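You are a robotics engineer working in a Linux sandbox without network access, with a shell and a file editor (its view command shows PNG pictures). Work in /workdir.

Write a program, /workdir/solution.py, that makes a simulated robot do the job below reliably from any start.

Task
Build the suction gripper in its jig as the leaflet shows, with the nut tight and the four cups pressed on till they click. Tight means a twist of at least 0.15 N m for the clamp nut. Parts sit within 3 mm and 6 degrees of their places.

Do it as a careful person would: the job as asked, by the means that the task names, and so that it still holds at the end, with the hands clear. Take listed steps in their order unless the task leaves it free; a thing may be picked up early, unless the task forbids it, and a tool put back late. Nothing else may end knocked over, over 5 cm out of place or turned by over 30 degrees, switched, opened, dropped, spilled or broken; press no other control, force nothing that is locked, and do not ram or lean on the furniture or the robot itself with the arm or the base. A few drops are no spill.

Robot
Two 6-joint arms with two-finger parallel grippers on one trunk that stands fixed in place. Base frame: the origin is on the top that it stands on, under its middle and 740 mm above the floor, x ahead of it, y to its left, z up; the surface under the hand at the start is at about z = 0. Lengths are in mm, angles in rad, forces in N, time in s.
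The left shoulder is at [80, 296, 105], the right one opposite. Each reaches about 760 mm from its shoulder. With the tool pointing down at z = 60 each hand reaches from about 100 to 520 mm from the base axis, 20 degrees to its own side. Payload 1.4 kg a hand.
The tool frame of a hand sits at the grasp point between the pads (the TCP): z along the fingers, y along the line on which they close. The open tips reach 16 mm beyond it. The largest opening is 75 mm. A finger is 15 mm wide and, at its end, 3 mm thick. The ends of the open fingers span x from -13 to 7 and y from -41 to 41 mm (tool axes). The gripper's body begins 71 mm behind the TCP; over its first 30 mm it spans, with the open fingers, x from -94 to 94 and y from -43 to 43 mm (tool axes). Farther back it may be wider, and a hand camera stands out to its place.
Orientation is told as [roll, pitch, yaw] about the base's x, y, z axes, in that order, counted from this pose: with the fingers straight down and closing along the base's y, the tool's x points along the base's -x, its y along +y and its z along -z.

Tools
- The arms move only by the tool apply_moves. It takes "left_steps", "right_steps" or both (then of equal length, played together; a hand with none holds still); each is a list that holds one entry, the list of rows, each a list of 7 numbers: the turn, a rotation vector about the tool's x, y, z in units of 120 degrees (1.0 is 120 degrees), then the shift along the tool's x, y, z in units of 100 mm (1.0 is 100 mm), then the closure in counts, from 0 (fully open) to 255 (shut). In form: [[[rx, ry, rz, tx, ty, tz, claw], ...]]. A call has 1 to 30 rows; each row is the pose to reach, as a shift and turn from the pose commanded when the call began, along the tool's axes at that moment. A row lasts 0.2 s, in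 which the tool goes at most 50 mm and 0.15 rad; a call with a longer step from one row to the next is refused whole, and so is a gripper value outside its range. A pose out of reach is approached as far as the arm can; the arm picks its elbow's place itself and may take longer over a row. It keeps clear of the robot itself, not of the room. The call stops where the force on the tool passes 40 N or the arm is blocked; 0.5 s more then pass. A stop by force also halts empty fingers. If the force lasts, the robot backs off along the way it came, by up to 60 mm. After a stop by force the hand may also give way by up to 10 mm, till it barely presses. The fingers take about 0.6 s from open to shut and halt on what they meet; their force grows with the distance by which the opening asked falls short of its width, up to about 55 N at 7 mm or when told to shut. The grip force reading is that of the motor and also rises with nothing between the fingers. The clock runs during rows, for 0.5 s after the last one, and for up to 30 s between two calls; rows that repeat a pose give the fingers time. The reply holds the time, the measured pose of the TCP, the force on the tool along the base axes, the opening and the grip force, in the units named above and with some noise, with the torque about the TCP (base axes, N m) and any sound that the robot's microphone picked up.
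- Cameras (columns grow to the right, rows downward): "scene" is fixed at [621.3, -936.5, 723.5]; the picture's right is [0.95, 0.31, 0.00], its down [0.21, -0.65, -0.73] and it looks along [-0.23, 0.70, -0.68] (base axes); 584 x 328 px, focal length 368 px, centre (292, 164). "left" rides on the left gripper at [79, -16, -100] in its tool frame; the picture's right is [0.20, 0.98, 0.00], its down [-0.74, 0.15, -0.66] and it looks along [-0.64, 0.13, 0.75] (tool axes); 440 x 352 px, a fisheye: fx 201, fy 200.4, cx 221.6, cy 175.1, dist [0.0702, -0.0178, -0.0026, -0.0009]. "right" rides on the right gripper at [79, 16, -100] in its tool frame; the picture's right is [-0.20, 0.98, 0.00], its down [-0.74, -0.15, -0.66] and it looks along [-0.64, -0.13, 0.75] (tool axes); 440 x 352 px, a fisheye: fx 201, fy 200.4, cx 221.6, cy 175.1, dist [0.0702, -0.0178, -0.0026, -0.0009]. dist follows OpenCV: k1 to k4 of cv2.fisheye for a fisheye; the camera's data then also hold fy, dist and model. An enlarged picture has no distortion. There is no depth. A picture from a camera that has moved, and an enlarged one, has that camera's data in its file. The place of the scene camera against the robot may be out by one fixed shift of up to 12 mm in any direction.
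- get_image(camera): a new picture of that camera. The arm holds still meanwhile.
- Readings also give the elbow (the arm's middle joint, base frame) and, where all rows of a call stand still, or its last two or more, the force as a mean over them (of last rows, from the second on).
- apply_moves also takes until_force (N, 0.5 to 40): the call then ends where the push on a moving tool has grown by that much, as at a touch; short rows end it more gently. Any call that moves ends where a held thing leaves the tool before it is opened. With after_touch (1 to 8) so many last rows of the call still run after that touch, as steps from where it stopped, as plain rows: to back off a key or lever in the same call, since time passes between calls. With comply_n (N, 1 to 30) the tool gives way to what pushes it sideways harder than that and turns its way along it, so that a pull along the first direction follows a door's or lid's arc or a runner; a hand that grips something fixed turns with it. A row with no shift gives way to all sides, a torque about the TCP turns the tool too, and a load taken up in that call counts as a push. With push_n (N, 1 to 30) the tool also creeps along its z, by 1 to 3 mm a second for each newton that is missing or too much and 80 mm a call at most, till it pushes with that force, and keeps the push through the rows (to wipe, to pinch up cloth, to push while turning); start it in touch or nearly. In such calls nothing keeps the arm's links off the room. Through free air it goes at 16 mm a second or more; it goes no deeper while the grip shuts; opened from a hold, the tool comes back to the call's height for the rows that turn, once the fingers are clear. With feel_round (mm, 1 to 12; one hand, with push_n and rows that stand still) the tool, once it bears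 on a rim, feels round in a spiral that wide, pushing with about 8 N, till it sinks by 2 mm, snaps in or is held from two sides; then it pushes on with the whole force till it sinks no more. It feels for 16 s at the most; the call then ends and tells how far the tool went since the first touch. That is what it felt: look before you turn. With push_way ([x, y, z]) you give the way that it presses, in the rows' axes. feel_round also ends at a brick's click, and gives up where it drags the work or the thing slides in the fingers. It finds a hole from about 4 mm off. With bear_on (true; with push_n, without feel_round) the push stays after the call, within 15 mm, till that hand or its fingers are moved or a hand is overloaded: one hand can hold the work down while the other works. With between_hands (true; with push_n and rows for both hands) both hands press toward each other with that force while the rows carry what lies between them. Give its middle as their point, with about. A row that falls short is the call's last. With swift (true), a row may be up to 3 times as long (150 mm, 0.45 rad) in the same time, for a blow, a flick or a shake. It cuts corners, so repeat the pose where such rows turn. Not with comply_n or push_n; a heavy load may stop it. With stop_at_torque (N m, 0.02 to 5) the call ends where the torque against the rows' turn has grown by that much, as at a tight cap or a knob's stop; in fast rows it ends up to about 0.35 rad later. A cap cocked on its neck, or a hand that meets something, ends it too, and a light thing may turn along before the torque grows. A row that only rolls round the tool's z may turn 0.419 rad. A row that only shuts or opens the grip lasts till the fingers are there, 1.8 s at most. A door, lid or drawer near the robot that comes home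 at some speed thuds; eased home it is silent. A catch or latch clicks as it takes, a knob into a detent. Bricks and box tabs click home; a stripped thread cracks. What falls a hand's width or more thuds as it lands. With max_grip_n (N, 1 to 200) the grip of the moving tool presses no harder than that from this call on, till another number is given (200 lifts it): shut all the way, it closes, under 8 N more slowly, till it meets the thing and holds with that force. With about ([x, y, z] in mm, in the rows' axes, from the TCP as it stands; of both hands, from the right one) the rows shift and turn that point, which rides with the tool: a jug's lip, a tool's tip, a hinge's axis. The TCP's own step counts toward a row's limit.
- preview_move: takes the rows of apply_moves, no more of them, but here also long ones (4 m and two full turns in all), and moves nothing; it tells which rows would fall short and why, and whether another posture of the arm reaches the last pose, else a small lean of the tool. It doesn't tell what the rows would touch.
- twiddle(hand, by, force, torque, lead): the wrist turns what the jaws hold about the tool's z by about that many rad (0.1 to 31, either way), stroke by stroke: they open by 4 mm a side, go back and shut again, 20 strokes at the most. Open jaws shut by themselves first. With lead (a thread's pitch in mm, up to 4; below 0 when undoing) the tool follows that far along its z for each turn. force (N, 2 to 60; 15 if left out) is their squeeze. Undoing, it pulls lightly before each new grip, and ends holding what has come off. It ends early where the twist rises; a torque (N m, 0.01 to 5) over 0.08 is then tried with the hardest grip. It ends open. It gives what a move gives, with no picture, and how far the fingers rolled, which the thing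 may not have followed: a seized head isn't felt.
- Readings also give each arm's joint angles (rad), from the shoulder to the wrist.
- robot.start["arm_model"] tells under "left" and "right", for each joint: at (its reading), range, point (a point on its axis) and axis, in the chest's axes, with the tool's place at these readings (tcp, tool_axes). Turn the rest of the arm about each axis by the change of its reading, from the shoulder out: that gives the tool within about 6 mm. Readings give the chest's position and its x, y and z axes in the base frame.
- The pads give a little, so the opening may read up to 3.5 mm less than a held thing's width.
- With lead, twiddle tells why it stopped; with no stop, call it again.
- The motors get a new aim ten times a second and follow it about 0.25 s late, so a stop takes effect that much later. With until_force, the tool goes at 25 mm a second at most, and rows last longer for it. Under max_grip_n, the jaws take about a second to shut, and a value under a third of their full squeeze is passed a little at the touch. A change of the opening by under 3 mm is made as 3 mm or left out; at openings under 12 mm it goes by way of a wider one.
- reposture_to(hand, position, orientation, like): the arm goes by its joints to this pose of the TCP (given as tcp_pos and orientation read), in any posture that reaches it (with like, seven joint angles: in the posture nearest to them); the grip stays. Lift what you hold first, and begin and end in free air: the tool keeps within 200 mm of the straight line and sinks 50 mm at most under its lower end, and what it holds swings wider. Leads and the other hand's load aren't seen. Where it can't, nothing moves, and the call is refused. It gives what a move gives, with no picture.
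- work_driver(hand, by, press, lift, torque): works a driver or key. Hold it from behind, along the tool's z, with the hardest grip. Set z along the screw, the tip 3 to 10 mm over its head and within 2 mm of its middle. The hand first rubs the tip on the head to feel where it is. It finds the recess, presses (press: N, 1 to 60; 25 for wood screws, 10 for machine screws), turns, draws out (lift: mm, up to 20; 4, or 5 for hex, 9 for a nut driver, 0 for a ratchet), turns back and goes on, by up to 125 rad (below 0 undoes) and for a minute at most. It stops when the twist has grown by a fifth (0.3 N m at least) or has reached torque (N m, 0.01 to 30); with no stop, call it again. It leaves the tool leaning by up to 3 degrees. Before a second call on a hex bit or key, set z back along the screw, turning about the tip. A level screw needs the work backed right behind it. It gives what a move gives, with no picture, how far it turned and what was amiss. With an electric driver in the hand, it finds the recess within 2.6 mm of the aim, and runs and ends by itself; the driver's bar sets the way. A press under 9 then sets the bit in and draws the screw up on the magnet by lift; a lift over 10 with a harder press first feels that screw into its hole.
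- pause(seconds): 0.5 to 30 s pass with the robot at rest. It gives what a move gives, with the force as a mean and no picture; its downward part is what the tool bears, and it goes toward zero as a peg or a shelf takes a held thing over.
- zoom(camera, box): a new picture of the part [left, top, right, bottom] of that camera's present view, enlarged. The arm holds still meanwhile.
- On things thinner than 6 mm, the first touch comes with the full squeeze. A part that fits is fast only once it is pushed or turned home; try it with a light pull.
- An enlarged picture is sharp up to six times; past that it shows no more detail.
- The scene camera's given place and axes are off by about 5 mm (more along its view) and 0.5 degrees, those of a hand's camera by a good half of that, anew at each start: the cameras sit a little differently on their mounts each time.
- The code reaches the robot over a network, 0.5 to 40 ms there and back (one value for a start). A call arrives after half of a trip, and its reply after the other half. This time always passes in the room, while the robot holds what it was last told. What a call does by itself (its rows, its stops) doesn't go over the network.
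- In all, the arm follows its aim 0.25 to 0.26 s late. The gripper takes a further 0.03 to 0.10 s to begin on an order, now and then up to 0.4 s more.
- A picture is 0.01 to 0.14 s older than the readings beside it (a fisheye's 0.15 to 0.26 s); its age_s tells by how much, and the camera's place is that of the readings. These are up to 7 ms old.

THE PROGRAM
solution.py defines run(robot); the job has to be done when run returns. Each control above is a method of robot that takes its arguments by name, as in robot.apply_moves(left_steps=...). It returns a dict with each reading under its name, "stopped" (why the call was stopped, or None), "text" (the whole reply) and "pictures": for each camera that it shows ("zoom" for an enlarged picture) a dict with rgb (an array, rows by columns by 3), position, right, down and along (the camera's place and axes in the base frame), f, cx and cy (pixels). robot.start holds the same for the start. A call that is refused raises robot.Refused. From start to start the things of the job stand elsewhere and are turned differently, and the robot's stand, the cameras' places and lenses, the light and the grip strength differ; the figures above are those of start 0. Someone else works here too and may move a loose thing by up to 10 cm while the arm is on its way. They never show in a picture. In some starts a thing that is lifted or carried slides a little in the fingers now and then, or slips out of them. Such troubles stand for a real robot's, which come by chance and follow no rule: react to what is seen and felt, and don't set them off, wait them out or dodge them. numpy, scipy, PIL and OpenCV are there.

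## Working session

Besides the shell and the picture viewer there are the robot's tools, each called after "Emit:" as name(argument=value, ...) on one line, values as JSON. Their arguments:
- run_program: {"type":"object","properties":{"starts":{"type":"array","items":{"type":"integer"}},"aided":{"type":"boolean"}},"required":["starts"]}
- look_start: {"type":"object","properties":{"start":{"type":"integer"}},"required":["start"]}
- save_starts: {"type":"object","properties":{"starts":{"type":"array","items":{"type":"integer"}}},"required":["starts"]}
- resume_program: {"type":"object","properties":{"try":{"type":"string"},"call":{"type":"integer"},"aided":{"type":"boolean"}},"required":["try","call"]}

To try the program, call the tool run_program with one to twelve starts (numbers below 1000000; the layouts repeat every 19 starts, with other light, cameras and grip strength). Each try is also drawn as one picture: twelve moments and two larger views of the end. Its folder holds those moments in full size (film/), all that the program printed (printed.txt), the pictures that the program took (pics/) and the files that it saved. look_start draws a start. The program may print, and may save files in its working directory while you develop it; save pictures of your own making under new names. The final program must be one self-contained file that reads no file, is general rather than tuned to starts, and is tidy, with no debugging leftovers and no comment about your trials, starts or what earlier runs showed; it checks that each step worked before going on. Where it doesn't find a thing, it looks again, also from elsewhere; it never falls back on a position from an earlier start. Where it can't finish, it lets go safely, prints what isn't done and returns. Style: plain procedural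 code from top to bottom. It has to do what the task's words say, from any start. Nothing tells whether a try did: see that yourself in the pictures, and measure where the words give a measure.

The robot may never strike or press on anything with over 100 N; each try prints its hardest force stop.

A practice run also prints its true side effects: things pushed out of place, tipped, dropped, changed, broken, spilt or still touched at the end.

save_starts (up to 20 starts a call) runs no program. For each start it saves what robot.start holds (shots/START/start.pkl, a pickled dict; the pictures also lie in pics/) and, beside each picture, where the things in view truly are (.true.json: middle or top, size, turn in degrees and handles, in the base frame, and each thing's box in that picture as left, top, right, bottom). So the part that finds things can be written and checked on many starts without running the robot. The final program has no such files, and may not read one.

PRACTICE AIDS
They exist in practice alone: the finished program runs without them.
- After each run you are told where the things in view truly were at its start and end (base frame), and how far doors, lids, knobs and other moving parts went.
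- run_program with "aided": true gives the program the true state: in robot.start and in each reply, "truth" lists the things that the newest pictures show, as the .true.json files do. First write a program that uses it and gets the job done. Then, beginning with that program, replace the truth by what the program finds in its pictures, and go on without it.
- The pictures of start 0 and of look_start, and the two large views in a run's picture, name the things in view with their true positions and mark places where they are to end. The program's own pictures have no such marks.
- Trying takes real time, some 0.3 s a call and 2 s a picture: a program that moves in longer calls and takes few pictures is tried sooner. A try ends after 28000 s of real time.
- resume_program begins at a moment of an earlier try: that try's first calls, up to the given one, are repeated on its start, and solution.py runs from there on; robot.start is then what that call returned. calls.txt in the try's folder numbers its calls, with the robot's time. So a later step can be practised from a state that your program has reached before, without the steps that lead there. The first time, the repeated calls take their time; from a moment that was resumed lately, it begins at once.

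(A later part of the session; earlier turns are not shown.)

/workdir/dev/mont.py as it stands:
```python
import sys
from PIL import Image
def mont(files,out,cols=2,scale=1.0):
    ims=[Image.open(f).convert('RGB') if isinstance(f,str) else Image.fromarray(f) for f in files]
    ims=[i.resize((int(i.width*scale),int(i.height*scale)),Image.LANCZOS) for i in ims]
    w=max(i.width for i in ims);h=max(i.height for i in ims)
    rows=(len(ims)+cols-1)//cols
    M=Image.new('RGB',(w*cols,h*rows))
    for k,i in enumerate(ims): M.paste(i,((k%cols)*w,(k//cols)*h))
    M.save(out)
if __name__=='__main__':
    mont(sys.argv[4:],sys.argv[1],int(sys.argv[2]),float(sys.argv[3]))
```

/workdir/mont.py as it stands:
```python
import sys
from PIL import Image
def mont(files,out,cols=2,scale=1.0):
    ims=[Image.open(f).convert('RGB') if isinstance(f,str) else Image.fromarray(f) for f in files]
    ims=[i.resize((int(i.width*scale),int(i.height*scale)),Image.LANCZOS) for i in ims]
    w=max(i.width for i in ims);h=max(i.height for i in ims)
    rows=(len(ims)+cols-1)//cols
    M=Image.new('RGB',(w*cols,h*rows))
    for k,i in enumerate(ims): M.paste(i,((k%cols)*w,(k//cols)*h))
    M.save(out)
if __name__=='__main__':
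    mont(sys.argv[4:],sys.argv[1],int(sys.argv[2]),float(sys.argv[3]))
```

```bash
cd /workdir; cat src/60_plan.py src/70_handle.py src/80_job.py; cat dev/t_a.py dev/t_b.py dev/debug.py build.py
```

```text
# ------------------------------------------------------- choosing how to hold

PAD = np.array([-0.5, 0, 7.0])  # the middle of the pads' grip, in the tool's axes
ALL_ROUND = np.radians(np.arange(0, 360, 15))
TILTS = np.radians([0, 12, 24, 35, 45, 52])

# width: between the pads; holds: the points to grip; headings: where the fingers' back edges may point;
# entry: how far above its seat a part first meets what takes it; keys: the points that have to meet their mates.
GRIPS = {
    "hub": dict(width=14, holds=[(0, 0, 42)], headings=ALL_ROUND, entry=12, keys=[(25, 25, 0), (-25, -25, 0)]),
    "stem": dict(width=10, holds=[(0, 0, 42)], headings=ALL_ROUND, entry=12, keys=[(0, 0, 0)]),
    "long arm": dict(width=24, holds=[(-23, 0, 13), (23, 0, 13)], headings=[0, np.pi], entry=49, keys=[(95, 0, 0), (-95, 0, 0)]),
    "short arm": dict(width=24, holds=[(0, y, 13) for y in (-32, -26, 26, 32)], headings=[np.pi / 2, -np.pi / 2], entry=49,
                      keys=[(0, 60, 0), (0, -60, 0)]),
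    "ejector": dict(width=48, holds=[(0, 0, 14)], headings=[0, np.pi], entry=31, keys=[(0, 17, 0), (0, -17, 0)]),
    "nut": dict(width=30, holds=[(0, 0, 13)], headings=ALL_ROUND, entry=9, keys=[(0, 0, 0)]),
    "spring": dict(width=16, holds=[(0, 0, 15)], headings=ALL_ROUND, entry=33, keys=[(0, 0, 0)]),
    "cup": dict(width=40, holds=[(0, 0, 22)], headings=ALL_ROUND, entry=8, keys=[(0, 0, 0)]),
}


def wide_gap(kind):
    return min(GRIPS[kind]["width"] + 24, 75)


def narrow_gap(kind):
    return GRIPS[kind]["width"] + 9


def grasps(kind):
    """Tool poses in a part's axes, as (class, turn about the part's axis), and how awkward each class is.

    A round part is held alike from all sides, so one class has them all.
    """
    about, poses, awkward = GRIPS[kind], [], []
    groups = [[heading] for heading in about["headings"]] if KINDS[kind]["folds"] else [about["headings"]]
    for hold, tilt, headings in itertools.product(about["holds"], TILTS, groups):
        poses.append(shift(*hold) @ turn(2, headings) @ turn(1, -tilt) @ DOWN @ shift(-PAD))
        awkward.append(((tilt - 0.21) / 0.3) ** 2 + norm(np.array(hold[:2])) / 30)
    return np.array(poses), np.array(awkward)


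def effort(hand, tools, gap, hulls, rise):
    """How hard it is to put the open gripper at each pose, coming from rise (mm) above; inf where it can't be done."""
    flat = tools.reshape(-1, 4, 4)
    q, cost = angles_for(hand, flat), np.full(len(flat), np.inf)
    able = np.flatnonzero(in_range(q, 0.02) & in_range(angles_for(hand, shift(0, 0, rise) @ flat)) & (flat[:, 2, 2] < -0.4))
    if len(able):
        balls = gripper_balls(hand, gap)
        room, lowest = clearance(flat[able], balls, hulls, 20.0)
        room = np.minimum(room, clearance(shift(0, 0, 25) @ flat[able], balls, hulls, 20.0)[0])
        strain = 1.5 * q[able, 4] ** 2 + 0.15 * q[able, 5] ** 2 + 3 * np.maximum(1 - q[able, 2], 0) + 2 * np.maximum(q[able, 2] - 2.3, 0)
        cost[able] = np.where((room > 1.5) & (lowest > 1.2), strain + 5 * np.exp(-room / 5), np.inf)
    return cost.reshape(tools.shape[:-2])


def twins(kind, T):
    """All the poses in which a part is the same as at T."""
    folds = KINDS[kind]["folds"]
    return T @ turn(2, np.arange(folds) * 2 * np.pi / folds if folds else ALL_ROUND)


def resting_places(thing, count):
    """Poses on free parts of the table at which a part can be set down for a new grip."""
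    jig, hulls = S["jig"]["pose"], thing_hulls([thing]) + arm_hulls("left")[:2] + arm_hulls("right")[:2]
    table = things("wall")[0]["pose"]
    spots = np.c_[S["dice"].uniform([60, -560, -np.pi], [520, 560, np.pi], (40 * count, 3))]
    poses = np.array([upright(*spot) for spot in spots])
    local = moved(inv(table), poses[:, :3, 3])
    reach = norm(poses[:, :2, 3] - S[S["main"]]["base"][:2])
    poses = poses[(local[:, 1] > -740) & (np.abs(local[:, 0] - moved(inv(table), jig[:3, 3])[0]) < 480) & (reach > 170) & (reach < 500)]
    room, _ = clearance(poses, load_balls(thing["kind"], np.eye(4)), hulls, 40.0)
    poses, room = poses[room > 14], room[room > 14]
    return poses[:count], 2 * np.exp(-room[:count] / 20)


def plan(thing, seat):
    """The first step of the best way to bring a part to its seat, by way of the table if need be.

    Returns the hand, the tool's pose on the part, and where to set it down (None for the seat); or None.
    """
    kind, main = thing["kind"], S["main"]
    tools, awkward = grasps(kind)
    hulls = {hand: obstacles(hand, [thing], other_parked=True) for hand in HANDS}
    seats = twins(kind, seat) if KINDS[kind]["folds"] else seat[None]
    seating = effort(main, seats[:, None, None] @ tools, narrow_gap(kind), hulls[main], GRIPS[kind]["entry"] + 12).min((0, 2)) + awkward
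    taking = {hand: effort(hand, thing["pose"] @ tools, wide_gap(kind), hulls[hand], 10) for hand in HANDS}
    onward, places = {hand: np.where(hand == main, seating, np.inf) for hand in HANDS}, {hand: [None] * len(tools) for hand in HANDS}
    if (taking[main].min(1) + seating).min() > 5:
        poses, tight = resting_places(thing, 60 if KINDS[kind]["folds"] else 25)
        resting = {hand: effort(hand, poses[:, None, None] @ tools, wide_gap(kind), hulls[hand], 10).min(2) for hand in HANDS}
        for _ in range(3 if len(poses) else 0):
            rest = np.min([(resting[hand] + onward[hand]).min(1) for hand in HANDS], axis=0) + tight + 3
            for hand in HANDS:
                through = resting[hand] + rest[:, None] + 0.3 * awkward
                for k in np.flatnonzero(through.min(0) < onward[hand]):
                    onward[hand][k], places[hand][k] = through[:, k].min(), poses[through[:, k].argmin()]
    totals = {hand: taking[hand] + onward[hand][:, None] for hand in HANDS}
    hand = min(HANDS, key=lambda hand: totals[hand].min())
    k, side = np.unravel_index(totals[hand].argmin(), totals[hand].shape)
    log("plan", kind, thing["pose"][:2, 3], hand, "cost", round(totals[hand].min(), 1), "tilt", round(np.degrees(np.pi - lean_of(tools[k, side]))), "to", None if places[hand][k] is None else places[hand][k][:2, 3])  # dev
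    return (hand, tools[k, side], places[hand][k]) if totals[hand].min() < np.inf else None


# ------------------------------------------------------------ handling parts

def middle_of(thing):
    return moved(thing["pose"], KINDS[thing["kind"]]["middle"])


def rest_of(T):
    """How a thing at T rests on the table, wherever that is."""
    return shift(-T[0, 3], -T[1, 3]) @ T


def relocate(hand, picture, thing, reach):
    """Fits a loose part near where it was last seen; returns whether it is there."""
    kind, hiding = thing["kind"], bodies(hand, but=[thing])
    standing, T = slide(picture, open_view(picture, hiding), kind, thing["pose"], reach)
    T, share = settle_on_table(picture, kind, T, hiding, 0.03 * KINDS[kind]["size"] + 2, 1.0)
    log("   relocate", kind, round(float(standing), 2), round(float(share), 2), T[:3, 3] - thing["pose"][:3, 3], round(wrap(yaw_of(T) - yaw_of(thing["pose"])), 3), round(picture["f"]))  # dev
    if reach > 20 or share < 0.6: show(kind, picture, [(KINDS[kind]["shape"], T)], hiding)  # dev
    if share > 0.55:
        thing["pose"] = T
    return share > 0.55


def review(hand, target):
    """Checks the part under the hand and those round it, which may have been moved. Returns whether it was found."""
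    picture = peek(hand, middle_of(target), 140)
    for thing in sorted(things(state="loose"), key=lambda thing: norm(middle_of(thing) - middle_of(target))):
        kind, old = thing["kind"], thing["pose"]
        marks = pixels(picture, corners_of(kind, old))
        shown = sampled(open_view(picture, bodies(hand, but=[thing])), marks).mean() > 0.6
        if thing is target or (shown and norm(middle_of(thing) - middle_of(target)) < 130):
            if not relocate(hand, picture, thing, 18):
                found = find(picture, kind, old[:2, 3], 125, bodies(hand, but=[thing], margin=2), sureness=2)
                log("   lost", kind, [(round(float(a), 2), T[:2, 3] - old[:2, 3]) for a, _, T in found])  # dev
                if found and found[0][0] > 0.6:
                    thing["pose"] = found[0][2]
                elif thing is target:
                    return False
    return True


def holding(hand):
    arm = S[hand]
    return arm["load"] is not None and abs(arm["gap"] + 1.5 - GRIPS[arm["load"]["kind"]]["width"]) < 5


def set_gap(hand, gap):
    send(hand, [S[hand]["q"]] * 2, gap)


def rise(hand, height, gap=None):
    return glide(hand, above(hand, tool_at(hand), height), gap)


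def pick(hand, thing, grasp):
    """Takes a loose part with the tool at grasp, in the part's axes. Returns whether it is held."""
    arm, kind, known = S[hand], thing["kind"], thing["pose"]
    T = known @ grasp
    if not (make_room(hand) and travel(hand, angles_for(hand, above(hand, T, 108 - T[2, 3])), wide_gap(kind))):
        return False
    if not (review(hand, thing) and relocate(hand, peek(hand, corners_of(kind, thing["pose"]), 8), thing, 21)):
        S["things"] = [other for other in S["things"] if other is not thing]
        return False
    thing["pose"] = nearest_twin(kind, thing["pose"], known)
    T = thing["pose"] @ grasp
    if norm(T[:2, 3] - (known @ grasp)[:2, 3]) > 25 or effort(hand, T, wide_gap(kind), obstacles(hand, [thing]), 10) == np.inf:
        return False
    glide(hand, above(hand, T, 108 - T[2, 3]))
    glide(hand, above(hand, T, 3))
    settle(hand, T, 1.2, rounds=4)
    seen = inv(tool_at(hand)) @ thing["pose"]
    set_gap(hand, 0)
    arm.update(load=thing, grip=squared(kind, inv(tool_at(hand)) @ thing["pose"]))
    thing["state"] = "held"
    log("   closed", arm["gap"], milli(seen @ grasp), milli(arm["grip"] @ grasp))  # dev
    if holding(hand):
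        rise(hand, 40)
    if not holding(hand):
        log("   NOT HELD", arm["gap"])  # dev
        arm["load"], thing["state"] = None, "loose"
        set_gap(hand, wide_gap(kind))
        rise(hand, 60)
    return holding(hand)


def squared(kind, grip):
    """A part's pose in the tool's axes after the pads have centred it and turned it square to themselves."""
    own = moved(inv(grip), PAD)
    closing = grip[1, :3] * [1, 1, 0]
    if len(GRIPS[kind]["headings"]) == 2:
        closing = np.round(closing)
    closing = unit(closing)
    pivot = moved(grip, own - closing * (own @ closing))
    R = motion([0, 0, 0, *np.cross(grip[:3, :3] @ closing, [0, 1, 0])])
    return shift(pivot * [1, 0, 1]) @ R @ shift(-pivot) @ grip


def let_go(hand, state, pose):
    """Opens the fingers and lifts them clear of the part, which is now at pose."""
    arm, thing = S[hand], S[hand]["load"]
    set_gap(hand, narrow_gap(thing["kind"]))
    arm["load"] = None
    thing.update(state=state, pose=pose)
    rise(hand, max(corners_of(thing["kind"], pose)[:, 2].max() + 32 - tool_at(hand)[2, 3], 25))


def best_twin(hand, T, gap, rise):
    """Of the poses like T for the held part, the one that suits the arm best."""
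    arm = S[hand]
    poses = twins(arm["load"]["kind"], T)
    cost = effort(hand, poses @ inv(arm["grip"]), gap, obstacles(hand), rise)
    return poses[cost.argmin()] if cost.min() < np.inf else None


def put(hand, place):
    """Sets the held part down on the table."""
    arm, kind = S[hand], S[hand]["load"]["kind"]
    twin = best_twin(hand, place, wide_gap(kind), 10)
    T = (place if twin is None else twin) @ inv(arm["grip"])
    if not travel(hand, angles_for(hand, above(hand, T, 60))):
        return False
    glide(hand, above(hand, T, 4))
    glide(hand, shift(0, 0, -2) @ T, step=3)
    log("   put", milli(inv(T @ arm["grip"]) @ tool_at(hand) @ arm["grip"]))  # dev
    let_go(hand, "loose", on_table(tool_at(hand) @ arm["grip"]))
    return True


def built_shape():
    jig = S["jig"]["pose"]
    return KINDS["jig"]["shape"] + [part for thing in things(state="built") if thing["kind"] != "spring"
                                    for part in placed(KINDS[thing["kind"]]["shape"], inv(jig) @ thing["pose"])]


def aim_at(hand, seat):
    """Measures the held part and the jig in one picture. Returns the seat as this arm now sees it, or None."""
    arm, kind, jig = S[hand], S[hand]["load"]["kind"], S["jig"]["pose"]
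    tool = tool_at(hand)
    picture = peek(hand, np.vstack([corners_of(kind, tool @ arm["grip"]), moved(seat, GRIPS[kind]["keys"])]), 14)
    hiding = bodies(hand, but=[arm["load"]])
    T, share = fit_kind(picture, kind, tool @ arm["grip"], [2, 1, 1, 0.015, 0.03, 0.02], hiding, 3, tool @ shift(PAD))
    log("   in hand", round(float(share), 2), milli(inv(shift(PAD)) @ inv(tool) @ T @ inv(arm["grip"]) @ shift(PAD)), round(picture["f"]))  # dev
    if share > 0.5:
        arm["grip"] = inv(tool) @ (nearest_twin(kind, T, tool @ arm["grip"]))
    hiding = bodies(hand, but=[S["jig"], *things(state="built")])
    px = 3 * scale_at(picture, seat[:3, 3])
    seen, share, count, _ = fit_pose([picture], built_shape(), jig, [2, 2, 0.7, 0.003, 0.003, 0.006], hiding,
                                     np.geomspace(max(px, 4), max(px / 5, 2.5), 4), shift(seat[:3, 3]))
    log("   jig", round(float(share), 2), count, milli(inv(shift(seat[:3, 3])) @ seen @ inv(jig) @ shift(seat[:3, 3])))  # dev
    show("aim " + kind, picture, [(built_shape(), seen), (KINDS[kind]["shape"], T)], [(fingers(arm["gap"]), tool)])  # dev
    return seen @ inv(jig) @ seat if share > 0.4 and count > 15 else seat


def over(hand, seat):
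    """Where the held part is, in the axes of its seat."""
    return inv(seat) @ tool_at(hand) @ S[hand]["grip"]


def lowered(hand, links, depth):
    """The angles at which the shoulder alone has lowered the tool by depth."""
    return links + np.array([0, -depth, 0, 0, 0, 0]) / jacobian(hand, links)[2, 1]


def sink(hand, depth):
    """Lowers the tool by the shoulder alone, so that no other joint slips."""
    arm = S[hand]
    path = np.linspace(arm["q"], lowered(hand, arm["q"], depth), 2 + int(depth / 3))[1:]
    led = path + lag(path, np.array([0, 1, 0, 0, 0, 0]))
    return send(hand, [*led, led[-1], path[-1]])


def insert(hand, seat):
    """Lowers the held part into its seat. Returns the seat as the arm sees it, if the part is home."""
    arm, kind = S[hand], S[hand]["load"]["kind"]
    entry = GRIPS[kind]["entry"]
    seat = best_twin(hand, seat, narrow_gap(kind), entry + 12)
    if seat is None or not travel(hand, angles_for(hand, above(hand, shift(0, 0, entry) @ seat @ inv(arm["grip"]), 30))):
        return None
    glide(hand, shift(0, 0, entry + 9) @ seat @ inv(arm["grip"]))
    for attempt in range(4):
        seen = aim_at(hand, seat)
        meeting = angles_for(hand, shift(0, 0, entry - 1) @ seen @ inv(arm["grip"]))
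        hover = tool_at(hand, meeting + np.array([0, 5, 0, 0, 0, 0]) / jacobian(hand, meeting)[2, 1])
        settle(hand, hover, 0.7, moved(arm["grip"], GRIPS[kind]["keys"]))
        log("   hover", milli(over(hand, seen)), arm["force"])  # dev
        sink(hand, over(hand, seen)[2, 3] - entry + 7)
        log("   sunk", milli(over(hand, seen)), arm["force"])  # dev
        if over(hand, seen)[2, 3] < entry - 3:
            glide(hand, shift(0, 0, -3) @ seen @ inv(arm["grip"]), step=4)
            log("   down", milli(over(hand, seen)), arm["force"])  # dev
            if over(hand, seen)[2, 3] < 2:
                return seen
        glide(hand, shift(0, 0, entry + 9) @ seen @ inv(arm["grip"]), step=6)
    return None


# ------------------------------------------------------------------ the job

def seats():
    """Each part's place in the jig, in the leaflet's order; of two like places, the farther one comes first."""
    jig, base = S["front"], S[S["main"]]["base"]
    posts = sorted(SEATS, key=lambda xy: -norm(moved(jig, [*xy, 0]) - base))
    order = [("hub", 0, 0, FLOOR), *[("stem", x, y, FLOOR) for x, y in posts], ("long arm", 0, 0, 33), ("short arm", 0, 0, 33),
             ("ejector", 0, 0, 49), ("nut", 0, 0, 71), *[("spring", x, y, 49) for x, y in posts], *[("cup", x, y, 74) for x, y in posts]]
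    return [(kind, jig @ shift(x, y, z)) for kind, x, y, z in order]


def bring(kind, seat):
    """Brings one part to its seat. Returns whether it is there."""
    for _ in range(10):
        if not things(kind, "loose"):
            search()
        loose = sorted(things(kind, "loose"), key=lambda thing: norm(thing["pose"][:2, 3] - S[S["main"]]["base"][:2]))
        thing, step = next(((thing, step) for thing in loose for step in [plan(thing, seat)] if step), (None, None))
        if step is None:
            return False
        hand, grasp, place = step
        if not pick(hand, thing, grasp):
            continue
        checkpoint("held " + kind)  # dev
        if place is not None:
            put(hand, place)
        elif insert(hand, seat) is not None:
            let_go(hand, "built", seat)
            return True
        else:
            return False
    return False
def run(robot):
    begin(Counted(robot))
    print(survey(), missing())
    for n, (kind, seat) in enumerate(seats()[:8]):
        checkpoint("before %d %s" % (n, kind))
        if not bring(kind, seat):
            print("failed", n, kind); break
    checkpoint("end")
def run(robot):
    resume(robot, "/workdir/runs/016_start3/state_0162.pkl")
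    hand = "right"; arm = S[hand]; arm["bias"] = np.zeros(6)
    rng = np.random.default_rng(1); n = 0
    poses = []
    while len(poses) < 60:
        r = rng.uniform(190, 620); tilt = rng.uniform(max(0, (r - 430) / 260), 0.85)
        T = upright(*arm["base"][:2], rng.uniform(-1.3, 1.3)) @ shift(r, 0, rng.choice([55, 55, 100, 150, 200])) @ turn(2, rng.normal(0, 0.5)) @ turn(1, -tilt) @ DOWN
        q = angles_for(hand, T)
        if not in_range(q) or q[2] < 0.6: continue
        room, lowest = clearance(T[None], balls_now(hand), obstacles(hand))
        if room[0] > 15 and lowest[0] > 8: poses.append(q)
    while poses:
        q = poses.pop(np.argmin(norm(np.array(poses) - arm["links"])))
        if not travel(hand, q): continue
        T = tool_at(hand) @ arm["grip"]
        peek(hand, corners_of("stem", T), 20)
        m = moved(T, [0, 0, 35.5])
        t = min(S["truth"], key=lambda t: norm(np.array(t.get("centre", [0, 0, 0])) - m))
        data("mark", arm["q"], arm["slack"], t, m)
        log(np.array(t["centre"]) - m, m, arm["gap"])


np.set_printoptions(precision=2, suppress=True, linewidth=250)
import time, pickle
T0 = time.time()
def log(*a):
    with open("log.txt", "a") as f:
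        print("%4.0f %4.0f #%d" % (time.time() - T0, S.get("t", 0), S.get("calls", 0)), *a, file=f)
def show(name, p, drawn, others=()):
    im = (255 * (np.clip(p["rgb"], 0, 255) / 255.) ** 0.65).astype(np.uint8)
    for i, (sh, T) in enumerate(drawn):
        pts, n, ch = outline(p, sh, T, list(others) + [b for j, b in enumerate(drawn) if j != i], 400)
        if not len(pts): continue
        uv = pixels(p, moved(T, pts)); off, st = matches(p, uv, n, ch, 2.5)
        for u, o, s in zip(uv, off, st):
            cv2.circle(im, tuple((u * 16).round().astype(int)), 13, (0, 255, 0) if abs(o) < 1.2 and s > 1.8 else (255, 0, 255), -1, cv2.LINE_AA, 4)
    cv2.putText(im, "#%d %s" % (S.get("calls", 0), name), (4, 14), 0, .5, (255, 255, 0))
    cv2.imwrite("v%04d_%s.jpg" % (S.get("calls", 0), name.replace(" ", "_")), im[..., ::-1])
def data(*a):
    with open("data.pkl", "ab") as f: pickle.dump((S.get("calls", 0),) + a, f)
def milli(T): return vector(T) * [1, 1, 1, 1000, 1000, 1000]
def resume(robot, file):
    S.update(pickle.load(open(file, "rb"))); S["robot"] = Counted(robot)
def checkpoint(name):
    pickle.dump({k: v for k, v in S.items() if k != "robot"}, open("state_%04d.pkl" % S.get("calls", 0), "wb"))
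    log("checkpoint", name)
class Counted:
    def __init__(self, robot): self.robot = robot; self.start = robot.start; self.Refused = robot.Refused
    def __getattr__(self, name):
        def call(**k):
            r = getattr(self.robot, name)(**k)
            S["calls"] = S.get("calls", 0) + 1
            if r.get("truth"): S["truth"] = r["truth"]
            if name in ("zoom", "get_image"):
                self.n = self.__dict__.get("n", 0) + 1
                light = {k: ({a: b for a, b in v.items() if a != "fisheye"} if k in HANDS else v) for k, v in S.items() if k not in ("robot", "scene", "heard")}
                pickle.dump((self.n, light), open("meta_%04d.pkl" % S["calls"], "wb"))
            return r
        return call
import glob,sys,re
mode=sys.argv[1] if len(sys.argv)>1 else 'dev'
text=''.join(open(f).read() for f in sorted(glob.glob('/workdir/src/*.py')))
if mode=='final':
    text=''.join(l for l in text.splitlines(True) if not l.rstrip().endswith('# dev'))
else:
    text+=open('/workdir/dev/debug.py').read()
    for f in sys.argv[2:]: text+='\n\n'+open(f).read()
compile(text,'solution.py','exec')
open('/workdir/solution.py','w').write(text)
print(len(text.splitlines()),'lines')
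```

```bash
cd /workdir; cat dev/lib.py dev/mock.py dev/ed.py dev/scenes.py; ls runs | tail -20
```

```text
import glob,pickle,json,sys,os,time
for _f in sorted(glob.glob('/workdir/src/*.py')): exec(compile(open(_f).read(),_f,'exec'))
def log(*a): print(*a)
def show(*a): pass
def data(*a): pass
def milli(T): return vector(T) * [1, 1, 1, 1000, 1000, 1000]
from PIL import Image
sys.path.insert(0,'/workdir/dev')
from mont import mont
np.set_printoptions(precision=2,suppress=True,linewidth=200)
for _h,_y in (('left',300),('right',-300)): S.setdefault(_h,{})['base']=np.array([60,_y,105.])
def loadpic(f):
    p=json.load(open(f[:-4]+'.json')); p['rgb']=np.array(Image.open(f).convert('RGB')); return prepared(p)
def gam(im): return (255*(im/255.)**0.65).astype(np.uint8)
def overlay(p,bodies,others=(),k=2):
    im=cv2.resize(gam(p['rgb']),None,fx=k,fy=k,interpolation=cv2.INTER_CUBIC)
    for i,(sh,T) in enumerate(bodies):
        pts,n,ch=outline(p,sh,T,list(others)+[b for j,b in enumerate(bodies) if j!=i],2000)
        if not len(pts): continue
        uv=pixels(p,moved(T,pts)); off,st=matches(p,uv,n,ch,2.5)
        for u,o,s in zip(uv,off,st):
            cv2.circle(im,tuple((((u+.5)*k-.5)*16).round().astype(int)),20,(0,255,0) if abs(o)<1.2 and s>1.8 else (255,0,255),-1,cv2.LINE_AA,4)
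    return im
def readT(r,h):
    T=np.eye(4); T[:3,:3]=Rotation.from_euler('xyz',r[h+'_orientation']).as_matrix()
    return shift(r[h+'_tcp_pos'])@T@DOWN
def cost(views,reach=3):
    tot=0;n=0
    for p,sh,T,others in views:
        pts,nr,ch=outline(p,sh,T,others,2000)
        if not len(pts): continue
        off,st=matches(p,pixels(p,moved(T,pts)),nr,ch,reach)
        tot+=np.sum(np.where(st>1.5,1-np.exp(-(off/(reach/2.5))**2),1)); n+=len(pts)
    return tot/n
def descend(f,x,steps,rounds=6,shrink=.6):
    x=np.array(x,float); steps=np.array(steps,float)*np.ones(len(x)); best=f(x)
    for r in range(rounds):
        for i in range(len(x)):
            if not steps[i]: continue
            for s in (1,-1):
                moved_=False
                while True:
                    y=x.copy(); y[i]+=s*steps[i]; c=f(y)
                    if c<best: best,x,moved_=c,y,True
                    else: break
                if moved_: break
        steps*=shrink
    return x,best
def rawpic(f):
    p=json.load(open(f[:-4]+'.json')); p['rgb']=np.array(Image.open(f).convert('RGB')); return p
class Replay:
    """gives back the pictures of a run from call n on"""
    def __init__(m,run,n): m.files=[f for f in sorted(glob.glob(f'/workdir/runs/{run}/pics/*.png')) if int(os.path.basename(f).split('_')[0])>=n]
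    def get_image(m,camera): return dict(pictures={camera:rawpic(m.files.pop(0))})
    def zoom(m,**k): return dict(pictures=dict(zoom=rawpic(m.files.pop(0))))
def state(run,n=None):
    f=sorted(glob.glob(f'/workdir/runs/{run}/state_*.pkl'))[-1] if n is None else f'/workdir/runs/{run}/state_{n:04d}.pkl'
    S.clear(); S.update(pickle.load(open(f,'rb')))
def moment(run,call,hand=None):
    """S as it was when that call's picture was taken, and the picture"""
    n,light=pickle.load(open(f'/workdir/runs/{run}/meta_{call:04d}.pkl','rb')); S.clear(); S.update(light)
    f=[f for f in sorted(glob.glob(f'/workdir/runs/{run}/pics/*.png'),key=lambda f:int(os.path.basename(f).split('_')[0])) if not os.path.basename(f).startswith('000')][n-1]
    p=prepared(rawpic(f)); hand=hand or S['working']
    if hand!='scene': p['pose']=tool_at(hand)@S[hand]['lens']
    return p
def records(run,kind=None):
    f=open(f'/workdir/runs/{run}/data.pkl','rb'); R=[]
    try:
        while True: R.append(pickle.load(f))
    except EOFError: return [r for r in R if kind in (None,r[1])]
from scipy.spatial import cKDTree
def fit_dims(make,x0,sd,views,reaches=(6,5,4,3,3,2.5)):
    """views: [picture, T, hiding, spread]; refines T in place, returns params"""
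    x=np.array(x0,float); sd=np.ones(len(x))*sd; x0=x.copy()
    for reach in reaches:
        sh=make(*x); E=np.vstack([s['edges'] for s in sh])[:,:3]; tree=cKDTree(E)
        dE=[]
        for i in range(len(x)):
            y=x.copy(); y[i]+=1e-5; dE.append((np.vstack([s['edges'] for s in make(*y)])[:,:3]-E)/1e-5)
        H=np.diag(1/sd**2); g=(x-x0)/sd**2; tot=[]
        for v in views:
            p,T,hid,spread=v
            T=v[1]=fit_pose([p],sh,T,spread,hid,(),finish=(reach,))[0]
            pts,n,_=outline(p,sh,T,hid); uv=pixels(p,moved(T,pts)); off,st=matches(p,uv,n,None,reach); idx=tree.query(pts)[1]
            Jx=np.array([np.sum((pixels(p,moved(T,pts+0.01*d[idx]))-uv)*n,1)/0.01 for d in dE])
            Jp=np.array([np.sum((pixels(p,moved(T@motion(e),pts))-uv)*n,1)/e.sum() for e in np.diag([.01]*3+[1e-4]*3)])
            w=np.clip((st-1)/3,0,1)/(1+(off/(0.35*reach))**2)**2
            A=np.linalg.inv((Jp*w)@Jp.T+np.diag(1/np.square(spread))); B=(Jx*w)@Jp.T
            H+=(Jx*w)@Jx.T-B@A@B.T; g+=(Jx*w)@-off-B@A@((Jp*w)@-off); tot.append(((abs(off)<1.2)&(st>1.8)).mean())
        x=x-np.linalg.solve(H,g)
    print('dims',x.round(2).tolist(),'+-',np.sqrt(np.diag(np.linalg.inv(H))).round(2).tolist(),'share',np.round(tot,2))
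    return x
def loose_view(run,call):
    p=moment(run,call); hand=S['working']; axis=rays_through(p,np.array(p['size'])/2.)
    th=min(things(state='loose'),key=lambda t:-unit(middle_of(t)-p['pose'][:3,3])@axis); kind=th['kind']
    hiding=bodies(hand,but=[th])
    T=on_table(settle_on_table(p,kind,slide(p,open_view(p,hiding),kind,th['pose'],15)[1],hiding,3,1)[0]); px=scale_at(p,T[:3,3])
    T=fit_pose([p],KINDS[kind]['shape'],T,[4,4,4,.004,.004,.05],hiding,(1.5*px,),shift(moved(T,KINDS[kind]['middle'])),finish=np.geomspace(1.2*px,2.5,4))[0]
    return kind,[p,T,hiding,[3,3,3,.002,.002,.02]]
def held_view(run,call):
    p=moment(run,call); hand=S['working']; arm=S[hand]; tool=tool_at(hand); kind=arm['load']['kind']; hiding=bodies(hand,but=[arm['load']])
    T=fit_pose([p],KINDS[kind]['shape'],tool@arm['grip'],[5,1,5,.015,.04,.02],hiding,(),tool@shift(PAD),finish=(12,8,5,3,2.5))[0]
    return kind,[p,T,hiding,[3,3,3,.02,.02,.02]]
# kinematic stand-in for catching programming errors offline: python3 dev/mock.py LAYOUT
import sys,os,pickle,json,glob
os.makedirs('/tmp/mock',exist_ok=True); os.chdir('/tmp/mock'); os.system('rm -f /tmp/mock/*')
exec(compile(open('/workdir/solution.py').read(),'/workdir/solution.py','exec'))
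exec(open('/workdir/dev/scenes.py').read())
class Mock:
    class Refused(Exception): pass
    def __init__(m,s):
        m.start=pickle.load(open(f'/workdir/shots/{s}/start.pkl','rb')); m.t=0; m.T={}; m.gap={h:75 for h in HANDS}; m.K={}; m.held={}
        m.world=[[k,T] for k,T in pickle.load(open('/workdir/dev/worlds.pkl','rb'))[s%19]]
        for h in HANDS:
            T=np.eye(4); T[:3,:3]=Rotation.from_euler('xyz',m.start[h+'_orientation']).as_matrix(); m.T[h]=shift(m.start[h+'_tcp_pos'])@T@DOWN
            m.K[h]=inv(m.T[h])@prepared(m.start['pictures'][h])['told']
    def reply(m):
        r=dict(stopped=None,text='',t=m.t)
        for h,side in zip(HANDS,(-1,1)):
            q=inverse(h,m.T[h]); assert in_range(q,-0.07),q
            r.update({h+'_tcp_pos':m.T[h][:3,3],h+'_orientation':Rotation.from_matrix((m.T[h]@DOWN)[:3,:3]).as_euler('xyz'),h+'_finger_gap':round(m.gap[h]),h+'_wrist_force':[0,0,0],
              h+'_joint angles':np.insert(q*[side,1,1,1,side,side]+[0,0,0,0,np.pi/2,0],2,0),h+'_grasp_force':0,h+'_ft_torque':[0,0,0]})
        return r
    def reposture_to(m,**k): return m.reply()
    def pause(m,**k): return m.reply()
    def twiddle(m,**k): return dict(m.reply(),text='the twist rose')
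    def apply_moves(m,**k):
        for h in HANDS:
            if h+'_steps' in k:
                rows=np.array(k[h+'_steps'][0]); assert len(rows)<=30
                P=[np.eye(4)]+[motion(np.r_[r[3:6]*100,r[:3]*np.radians(120)]) for r in rows]
                for a,b in zip(P,P[1:]): v=vector(inv(a)@b); assert norm(v[:3])<=50 and norm(v[3:])<=.15,v
                m.T[h]=m.T[h]@P[-1]; m.t+=.2*len(rows)+.5; gap=75*(1-rows[-1][6]/255)
                if h in m.held:
                    w,G,width=m.held[h]; w[1]=m.T[h]@G
                    if gap>width+2: del m.held[h]
                    else: gap=width
                elif gap<m.gap[h]:
                    for w in m.world:
                        if w[0] in GRIPS and gap<GRIPS[w[0]]['width'] and any(distances(moved(m.T[h],[[0,0,8]]),(w[1]@T,a,b))[0]<1 for T,a,b in KINDS[w[0]]['hulls']):
                            gap=GRIPS[w[0]]['width']; m.held[h]=(w,inv(m.T[h])@w[1],gap)
                m.gap[h]=gap
        return m.reply()
    def render(m,p,pose,size):
        p=dict(p,position=pose[:3,3],right=pose[:3,0],down=pose[:3,1],along=pose[:3,2],pose=pose)
        uv=np.stack(np.meshgrid(np.arange(size[0]),np.arange(size[1])),-1).astype(float)
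        B=[(KINDS[k]['shape'],T) for k,T in m.world]+[(fingers(m.gap[h]),m.T[h]) for h in HANDS]
        for k,T in m.world:
            if k=='leaflet': B.append(([s for i in range(-4,5) for j in range(6) for s in block(i*44-12,i*44+12,15+j*46,45+j*46,0,.1,BLACK,frame=SHEET)],T))
            if k=='spring': B.append((sum([turned([(7.9,z),(7.9,z+2)],BLACK,n=12) for z in range(3,22,4)],[]),T))
        rays=rays_through(p,uv).reshape(-1,3); c=cast(pose[:3,3],rays,B)[1]
        p['rgb']=cv2.GaussianBlur(c.reshape(size[1],size[0],3),(0,0),.6).astype(np.uint8); del p['pose']; return p
    def get_image(m,camera):
        p=m.start['pictures'][camera]; return dict(pictures={camera:m.render(p,prepared(p)['told'],(584,328))})
    def zoom(m,camera,box):
        p=m.start['pictures'][camera]; l,t,r,b=box
        if camera=='scene':
            k=584/(r-l); return dict(pictures=dict(zoom=m.render(dict(f=p['f']*k,cx=(p['cx']-l)*k,cy=(p['cy']-t)*k),prepared(p)['told'],(584,328))))
        xy=(np.array([[l,(t+b)/2],[r,(t+b)/2],[(l+r)/2,t],[(l+r)/2,b]])-[p['cx'],p['cy']])/p['f']; a=norm(xy)[:,None]; xy=xy/a*np.tan(np.minimum(a/(1+.06*a*a),1.1))
        f=440/np.ptp(xy,axis=0).max(); c=220-f*(xy.min(0)+xy.max(0))/2
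        return dict(pictures=dict(zoom=m.render(dict(f=f,cx=c[0],cy=c[1]),m.T[camera]@m.K[camera],(440,440))))
GRIPS=globals().get('GRIPS',{})
run(Mock(int(sys.argv[1])))
def sub(f,a,b,n=1):
    f='/workdir/'+f; t=open(f).read(); assert t.count(a)>=1,(f,a); open(f,'w').write(t.replace(a,b) if n==0 else t.replace(a,b,n))
def cut(f,a,b,new):
    f='/workdir/'+f; t=open(f).read(); i=t.index(a); j=t.index(b,i) if b else len(t); open(f,'w').write(t[:i]+new+t[j:])
exec(open('/workdir/dev/truth.py').read())
LAY=layouts()
NAME={'square hub':'hub','cup stem':'stem','long arm':'long arm','short arm':'short arm','vacuum ejector':'ejector','clamp nut':'nut','coil spring':'spring','suction cup':'cup','assembly jig':'jig','leaflet':'leaflet','tennis ball':'tray'}
def truthT(t): return upright(*t['centre'][:2],np.radians(t['yaw']))@shift(-4.5 if 'ejector' in t['name'] else 0,0,0)
def scene(s):
    d=pickle.load(open(f'/workdir/runs/012_start{s}/scene.pkl','rb'))
    big=d['big']['rgb'].astype(np.float32); full=d['full']['rgb'].astype(np.float32); H,W=full.shape[:2]
    for j in range(4):
        for i in range(4):
            t=big[j*H:(j+1)*H,i*W:(i+1)*W]; t*=full[j*H//4:(j+1)*H//4,i*W//4:(i+1)*W//4].mean((0,1))/t.mean((0,1))
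    return prepared(dict(d['big'],rgb=np.clip(big,0,255).astype(np.uint8))),d['q']
013_start7
014_start0
014_start15
014_start3
014_start7
015_start0
015_start15
015_start3
015_start7
016_start0
016_start15
016_start3
016_start7
017_start3
017_start7
018_start7
019_start3
020_start3
021_start3
022_start3
```

View /workdir/start0/pics/000_scene.png

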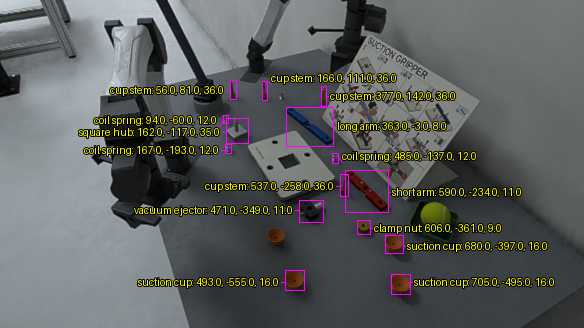

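```bash
cd /workdir; ls; ls runs/016_start3 | head -80 | tr '\n' ' '; grep -v "sight jig\|stock\|add " runs/016_start3/log.txt | cut -c1-200 | head -70
```

```text
build.py
dev
mont.py
pics
runs
shots
solution.py
src
start0
calls.txt data.pkl film film.png log.txt meta_0005.pkl meta_0006.pkl meta_0007.pkl meta_0008.pkl meta_0009.pkl meta_0010.pkl meta_0011.pkl meta_0012.pkl meta_0013.pkl meta_0014.pkl meta_0015.pkl meta_0016.pkl meta_0018.pkl meta_0019.pkl meta_0021.pkl meta_0022.pkl meta_0024.pkl meta_0025.pkl meta_0027.pkl meta_0028.pkl meta_0030.pkl meta_0032.pkl meta_0034.pkl meta_0039.pkl meta_0040.pkl meta_0042.pkl meta_0043.pkl meta_0045.pkl meta_0046.pkl meta_0048.pkl meta_0049.pkl meta_0051.pkl meta_0053.pkl meta_0055.pkl meta_0057.pkl meta_0059.pkl meta_0061.pkl meta_0063.pkl meta_0065.pkl meta_0067.pkl meta_0069.pkl meta_0071.pkl meta_0072.pkl meta_0083.pkl meta_0093.pkl meta_0106.pkl meta_0107.pkl meta_0117.pkl meta_0128.pkl meta_0129.pkl meta_0140.pkl meta_0153.pkl meta_0154.pkl meta_0165.pkl meta_0175.pkl meta_0176.pkl meta_0187.pkl meta_0196.pkl meta_0206.pkl meta_0213.pkl pics printed.txt solution.py state_0069.pkl state_0080.pkl state_0104.pkl state_0114.pkl state_0126.pkl state_0137.pkl state_0151.pkl state_0162.pkl state_0173.pkl state_0184.pkl state_0222.pkl v0034_lens.jpg   43   14 #16 jig [(np.float64(0.9902597402597403), np.float32(0.72967577)), (np.float64(0.2523364485981308), np.float32(0.29896688)), (np.float64(0.18322981366459629), np.float32(0.3287382)), (np.flo
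  57   14 #16 leaflet 1.0718565381748575 [1.07 1.06 1.06 1.04 1.03 1.03 1.02 0.67 0.65 0.59 0.44 0.43 0.42 0.41 0.4  0.39 0.39 0.38 0.37 0.37 0.36 0.36 0.35 0.35 0.35 0.34 0.34 0.33 0.33 0.31]
  98   14 #16 views 161
 135   71 #34 lens left [0.44 0.74 0.74 0.66 0.74 0.74 0.72 0.74 0.66] 0.7849462365591398 [-3.02 -1.14  0.78  0.36  2.31 -2.53]
 139   71 #34 left errors [  7.22   6.27  -1.28 -20.51  16.95 -25.65] [-0.22  1.03  0.7   0.86  1.02  0.96] [-14.76  -6.32   0.53   3.    -1.08   0.8   -0.21  -2.84  -2.47  -9.64   5.17   3.63] rms 0.
 143   83 #36 views 60
 178  118 #61 lens right [0.4  0.41 0.75 0.76 0.76 0.76 0.76 0.76 0.75] 0.7526041666666666 [-1.52  2.52  2.77  0.73 -0.54  0.82]
 180  118 #61 right errors [ -4.61   5.21  -5.96 -48.91  16.78  44.13] [0.9  0.98 0.77 1.2  0.78 1.11] [-22.52  -8.62  -1.54   1.96  -5.25  -0.51  -2.36   2.73  -4.09   5.37  -2.3    0.1 ] rms 0.64357
 180  118 #61 label [ 62.95 256.48]
 184  125 #63 search right [244.35  11.97   0.  ] ['hub', 'stem', 'spring']
 189  130 #65 search right [452.06  83.6    0.  ] ['hub', 'spring']
 192  133 #67 search right [220.16 224.6    0.  ] ['hub', 'spring']
 197  138 #69 search right [123.6 -66.    0. ] ['hub']
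 199  138 #69 checkpoint before 0 hub
 200  138 #69 plan hub [ 151.55 -108.02] right cost 0.2 tilt 12 to None
 202  141 #71    relocate hub 0.54 0.8 [-0.69 -0.74  0.09] -0.001 194
 204  141 #72    relocate hub 0.56 0.63 [ 0.34 -0.03 -0.3 ] 0.001 790
 208  151 #78    settle [4.6, 2.1, 2.2, 2.0] 1.2 [ 2.66 -6.68 -0.22 -1.07  1.26  2.78]
 208  152 #79    closed 12.9 [-0.9   0.63 -1.29 -0.59 -8.05  0.42] [-0.85  0.   -1.39  0.09 -8.33  0.42]
 209  154 #80 checkpoint held hub
 213  158 #83    in hand 0.59 [ 0.41 -0.17 -0.26  1.99 15.01  5.73] 493
 213  158 #83    jig 0.91 43 [ 0.27 -0.57  0.06 -0.25 -0.61  0.17]
 219  168 #90    settle [8.4, 6.6, 5.6, 5.3, 3.4, 2.1, 2.9] 3.8 [ 1.11 -8.29 -0.99 -8.46  0.14 -0.45]
 219  168 #90    hover [-1.64 -0.91 13.72  0.96 -1.88 -1.51] [ 1.2  0.7 -0.6]
 220  170 #91    sunk [-2.06 -0.99 11.04 -4.12 12.73 -1.63] [-3.2 -2.2  2.8]
 222  171 #93    in hand 0.58 [-0.26  0.1   0.43  0.62  5.78 -1.15] 468
 222  171 #93    jig 0.93 82 [-0.66 -0.79  0.31  0.12 -0.8  -0.96]
 228  181 #100    settle [1.9, 5.8, 6.3, 5.9, 3.1, 1.1, 1.0] 0.9 [-0.55 -0.18 -1.78 -0.8  -0.76  0.53]
 228  181 #100    hover [  0.7    0.23  15.79   5.26 -16.42   0.89] [-2.9 -1.8 -2.1]
 229  183 #101    sunk [ 0.31  0.12  3.8  -8.3  20.84  0.81] [ 0.5 -0.2 -0.9]
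 230  184 #102    down [ 0.9   0.31 -2.06 -0.64  0.5   0.69] [1.9 0.9 1.9]
 231  187 #104 checkpoint before 1 stem
 232  187 #104 plan stem [296.85 -41.89] right cost 0.2 tilt 12 to None
 234  189 #106    relocate stem 0.88 0.89 [ 0.69 -0.03 -0.55] 0.0 197
 234  189 #106    relocate spring 0.33 0.86 [-2.56 -6.35  0.09] -0.889 197
 237  189 #107    relocate stem 0.9 0.76 [ 0.09 -0.23 -0.17] 0.0 988
 240  198 #112    settle [3.5, 1.9, 1.4, 1.1] 1.1 [-1.59  0.4  -0.66 -3.4  -0.91  4.28]
 241  199 #113    closed 8.8 [-0.99 -0.24  0.15 -0.64 -3.65  5.83] [-0.99  0.01  0.16  1.26 -3.64  6.  ]
 242  201 #114 checkpoint held stem
 246  205 #117    in hand 0.53 [-0.84 -0.27 -0.51 -3.43 11.86  0.7 ] 621
 246  205 #117    jig 0.75 33 [-0.53  0.69  0.15 -0.39 -0.37  1.57]
 251  212 #122    settle [5.2, 4.8, 3.7, 4.1, 1.9, 0.5] 0.5 [-1.41 -1.92  0.38  0.09 -0.98 -3.23]
 251  212 #122    hover [  0.57   1.25  15.77  10.81 -10.27  -1.97] [ 2.  -0.6  0.5]
 252  214 #123    sunk [ 0.85  0.85  5.55 -8.89  5.11 -2.7 ] [-3.8 -1.7 -1.8]
 253  216 #124    down [ 1.33  1.18 -2.36 -2.89 -0.55 -2.2 ] [3.3 1.  2. ]
 255  219 #126 checkpoint before 2 stem
 255  219 #126 plan stem [ 436.45 -160.04] right cost 0.2 tilt 12 to None
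 256  220 #128    relocate stem 0.88 0.97 [-0.69 -2.69 -0.59] 0.0 201
 258  220 #129    relocate stem 0.88 0.81 [-0.54 -0.14  0.83] -0.0 1052
 262  230 #135    settle [4.3, 2.5, 2.5, 1.4] 0.5 [ 1.5   0.58  0.13  1.43  2.4  -2.1 ]
 263  231 #136    closed 8.8 [ 0.49  0.1   0.18  2.28  1.93 -3.59] [ 0.51 -0.01  0.2  -0.62  1.99 -2.89]
 264  233 #137 checkpoint held stem
 267  236 #140    in hand 0.5 [ 0.66 -0.08 -0.03 -0.19  5.07  0.17] 640
 267  236 #140    jig 0.93 26 [ 0.05  0.28  0.37 -0.49 -1.04 -1.05]
 274  246 #147    settle [6.9, 3.0, 3.7, 3.2, 2.1, 2.7, 1.8] 1.4 [-0.14 -1.96  5.16 -0.94  0.15 -1.14]
 274  246 #147    hover [  2.42   1.07  16.99   7.24 -17.65  -0.93] [-0.8 -0.2  0.4]
 276  248 #148    sunk [ 0.22  0.29  4.11 -6.53 18.14 -0.79] [-0.8 -0.5 -0.6]
 277  249 #149    down [ 0.5   0.45 -0.95  0.18  1.25 -0.74] [1.8 0.6 1.5]
 279  252 #151 checkpoint before 3 stem
 279  252 #151 plan stem [216.7  140.02] right cost 0.6 tilt 12 to None
 281  255 #153    relocate stem 0.89 0.92 [ 0.66 -3.74 -0.28] -0.0 193
 282  255 #153    relocate stem 0.9 0.93 [ 1.19 -3.58 -0.21] 0.0 193
 282  255 #153    relocate spring 0.35 0.79 [0.43 1.   0.83] -0.246 193
 284  255 #154    relocate stem 0.92 0.78 [-0.39 -0.49  0.46] 0.0 889
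 288  265 #160    settle [5.1, 3.2, 2.4, 1.9] 1.3 [-0.35  4.62 -5.49 -0.18  2.16 -1.39]
 289  266 #161    closed 8.8 [-0.95 -0.44  0.9   2.08 -1.34 -1.01] [-1.03 -0.    0.85 -0.2  -1.74 -0.95]
 290  268 #162 checkpoint held stem
 296  275 #165    in hand 0.54 [ 0.29 -0.47 -0.33 -3.25 22.72  1.65] 618
 296  275 #165    jig 0.79 33 [ 0.12 -0.36 -0.19 -0.65  0.64 -1.23]
 300  280 #169    settle [7.6, 4.1, 3.7, 2.1, 0.5] 0.5 [-0.69 -3.6  -0.47  1.3   0.19  2.29]
```

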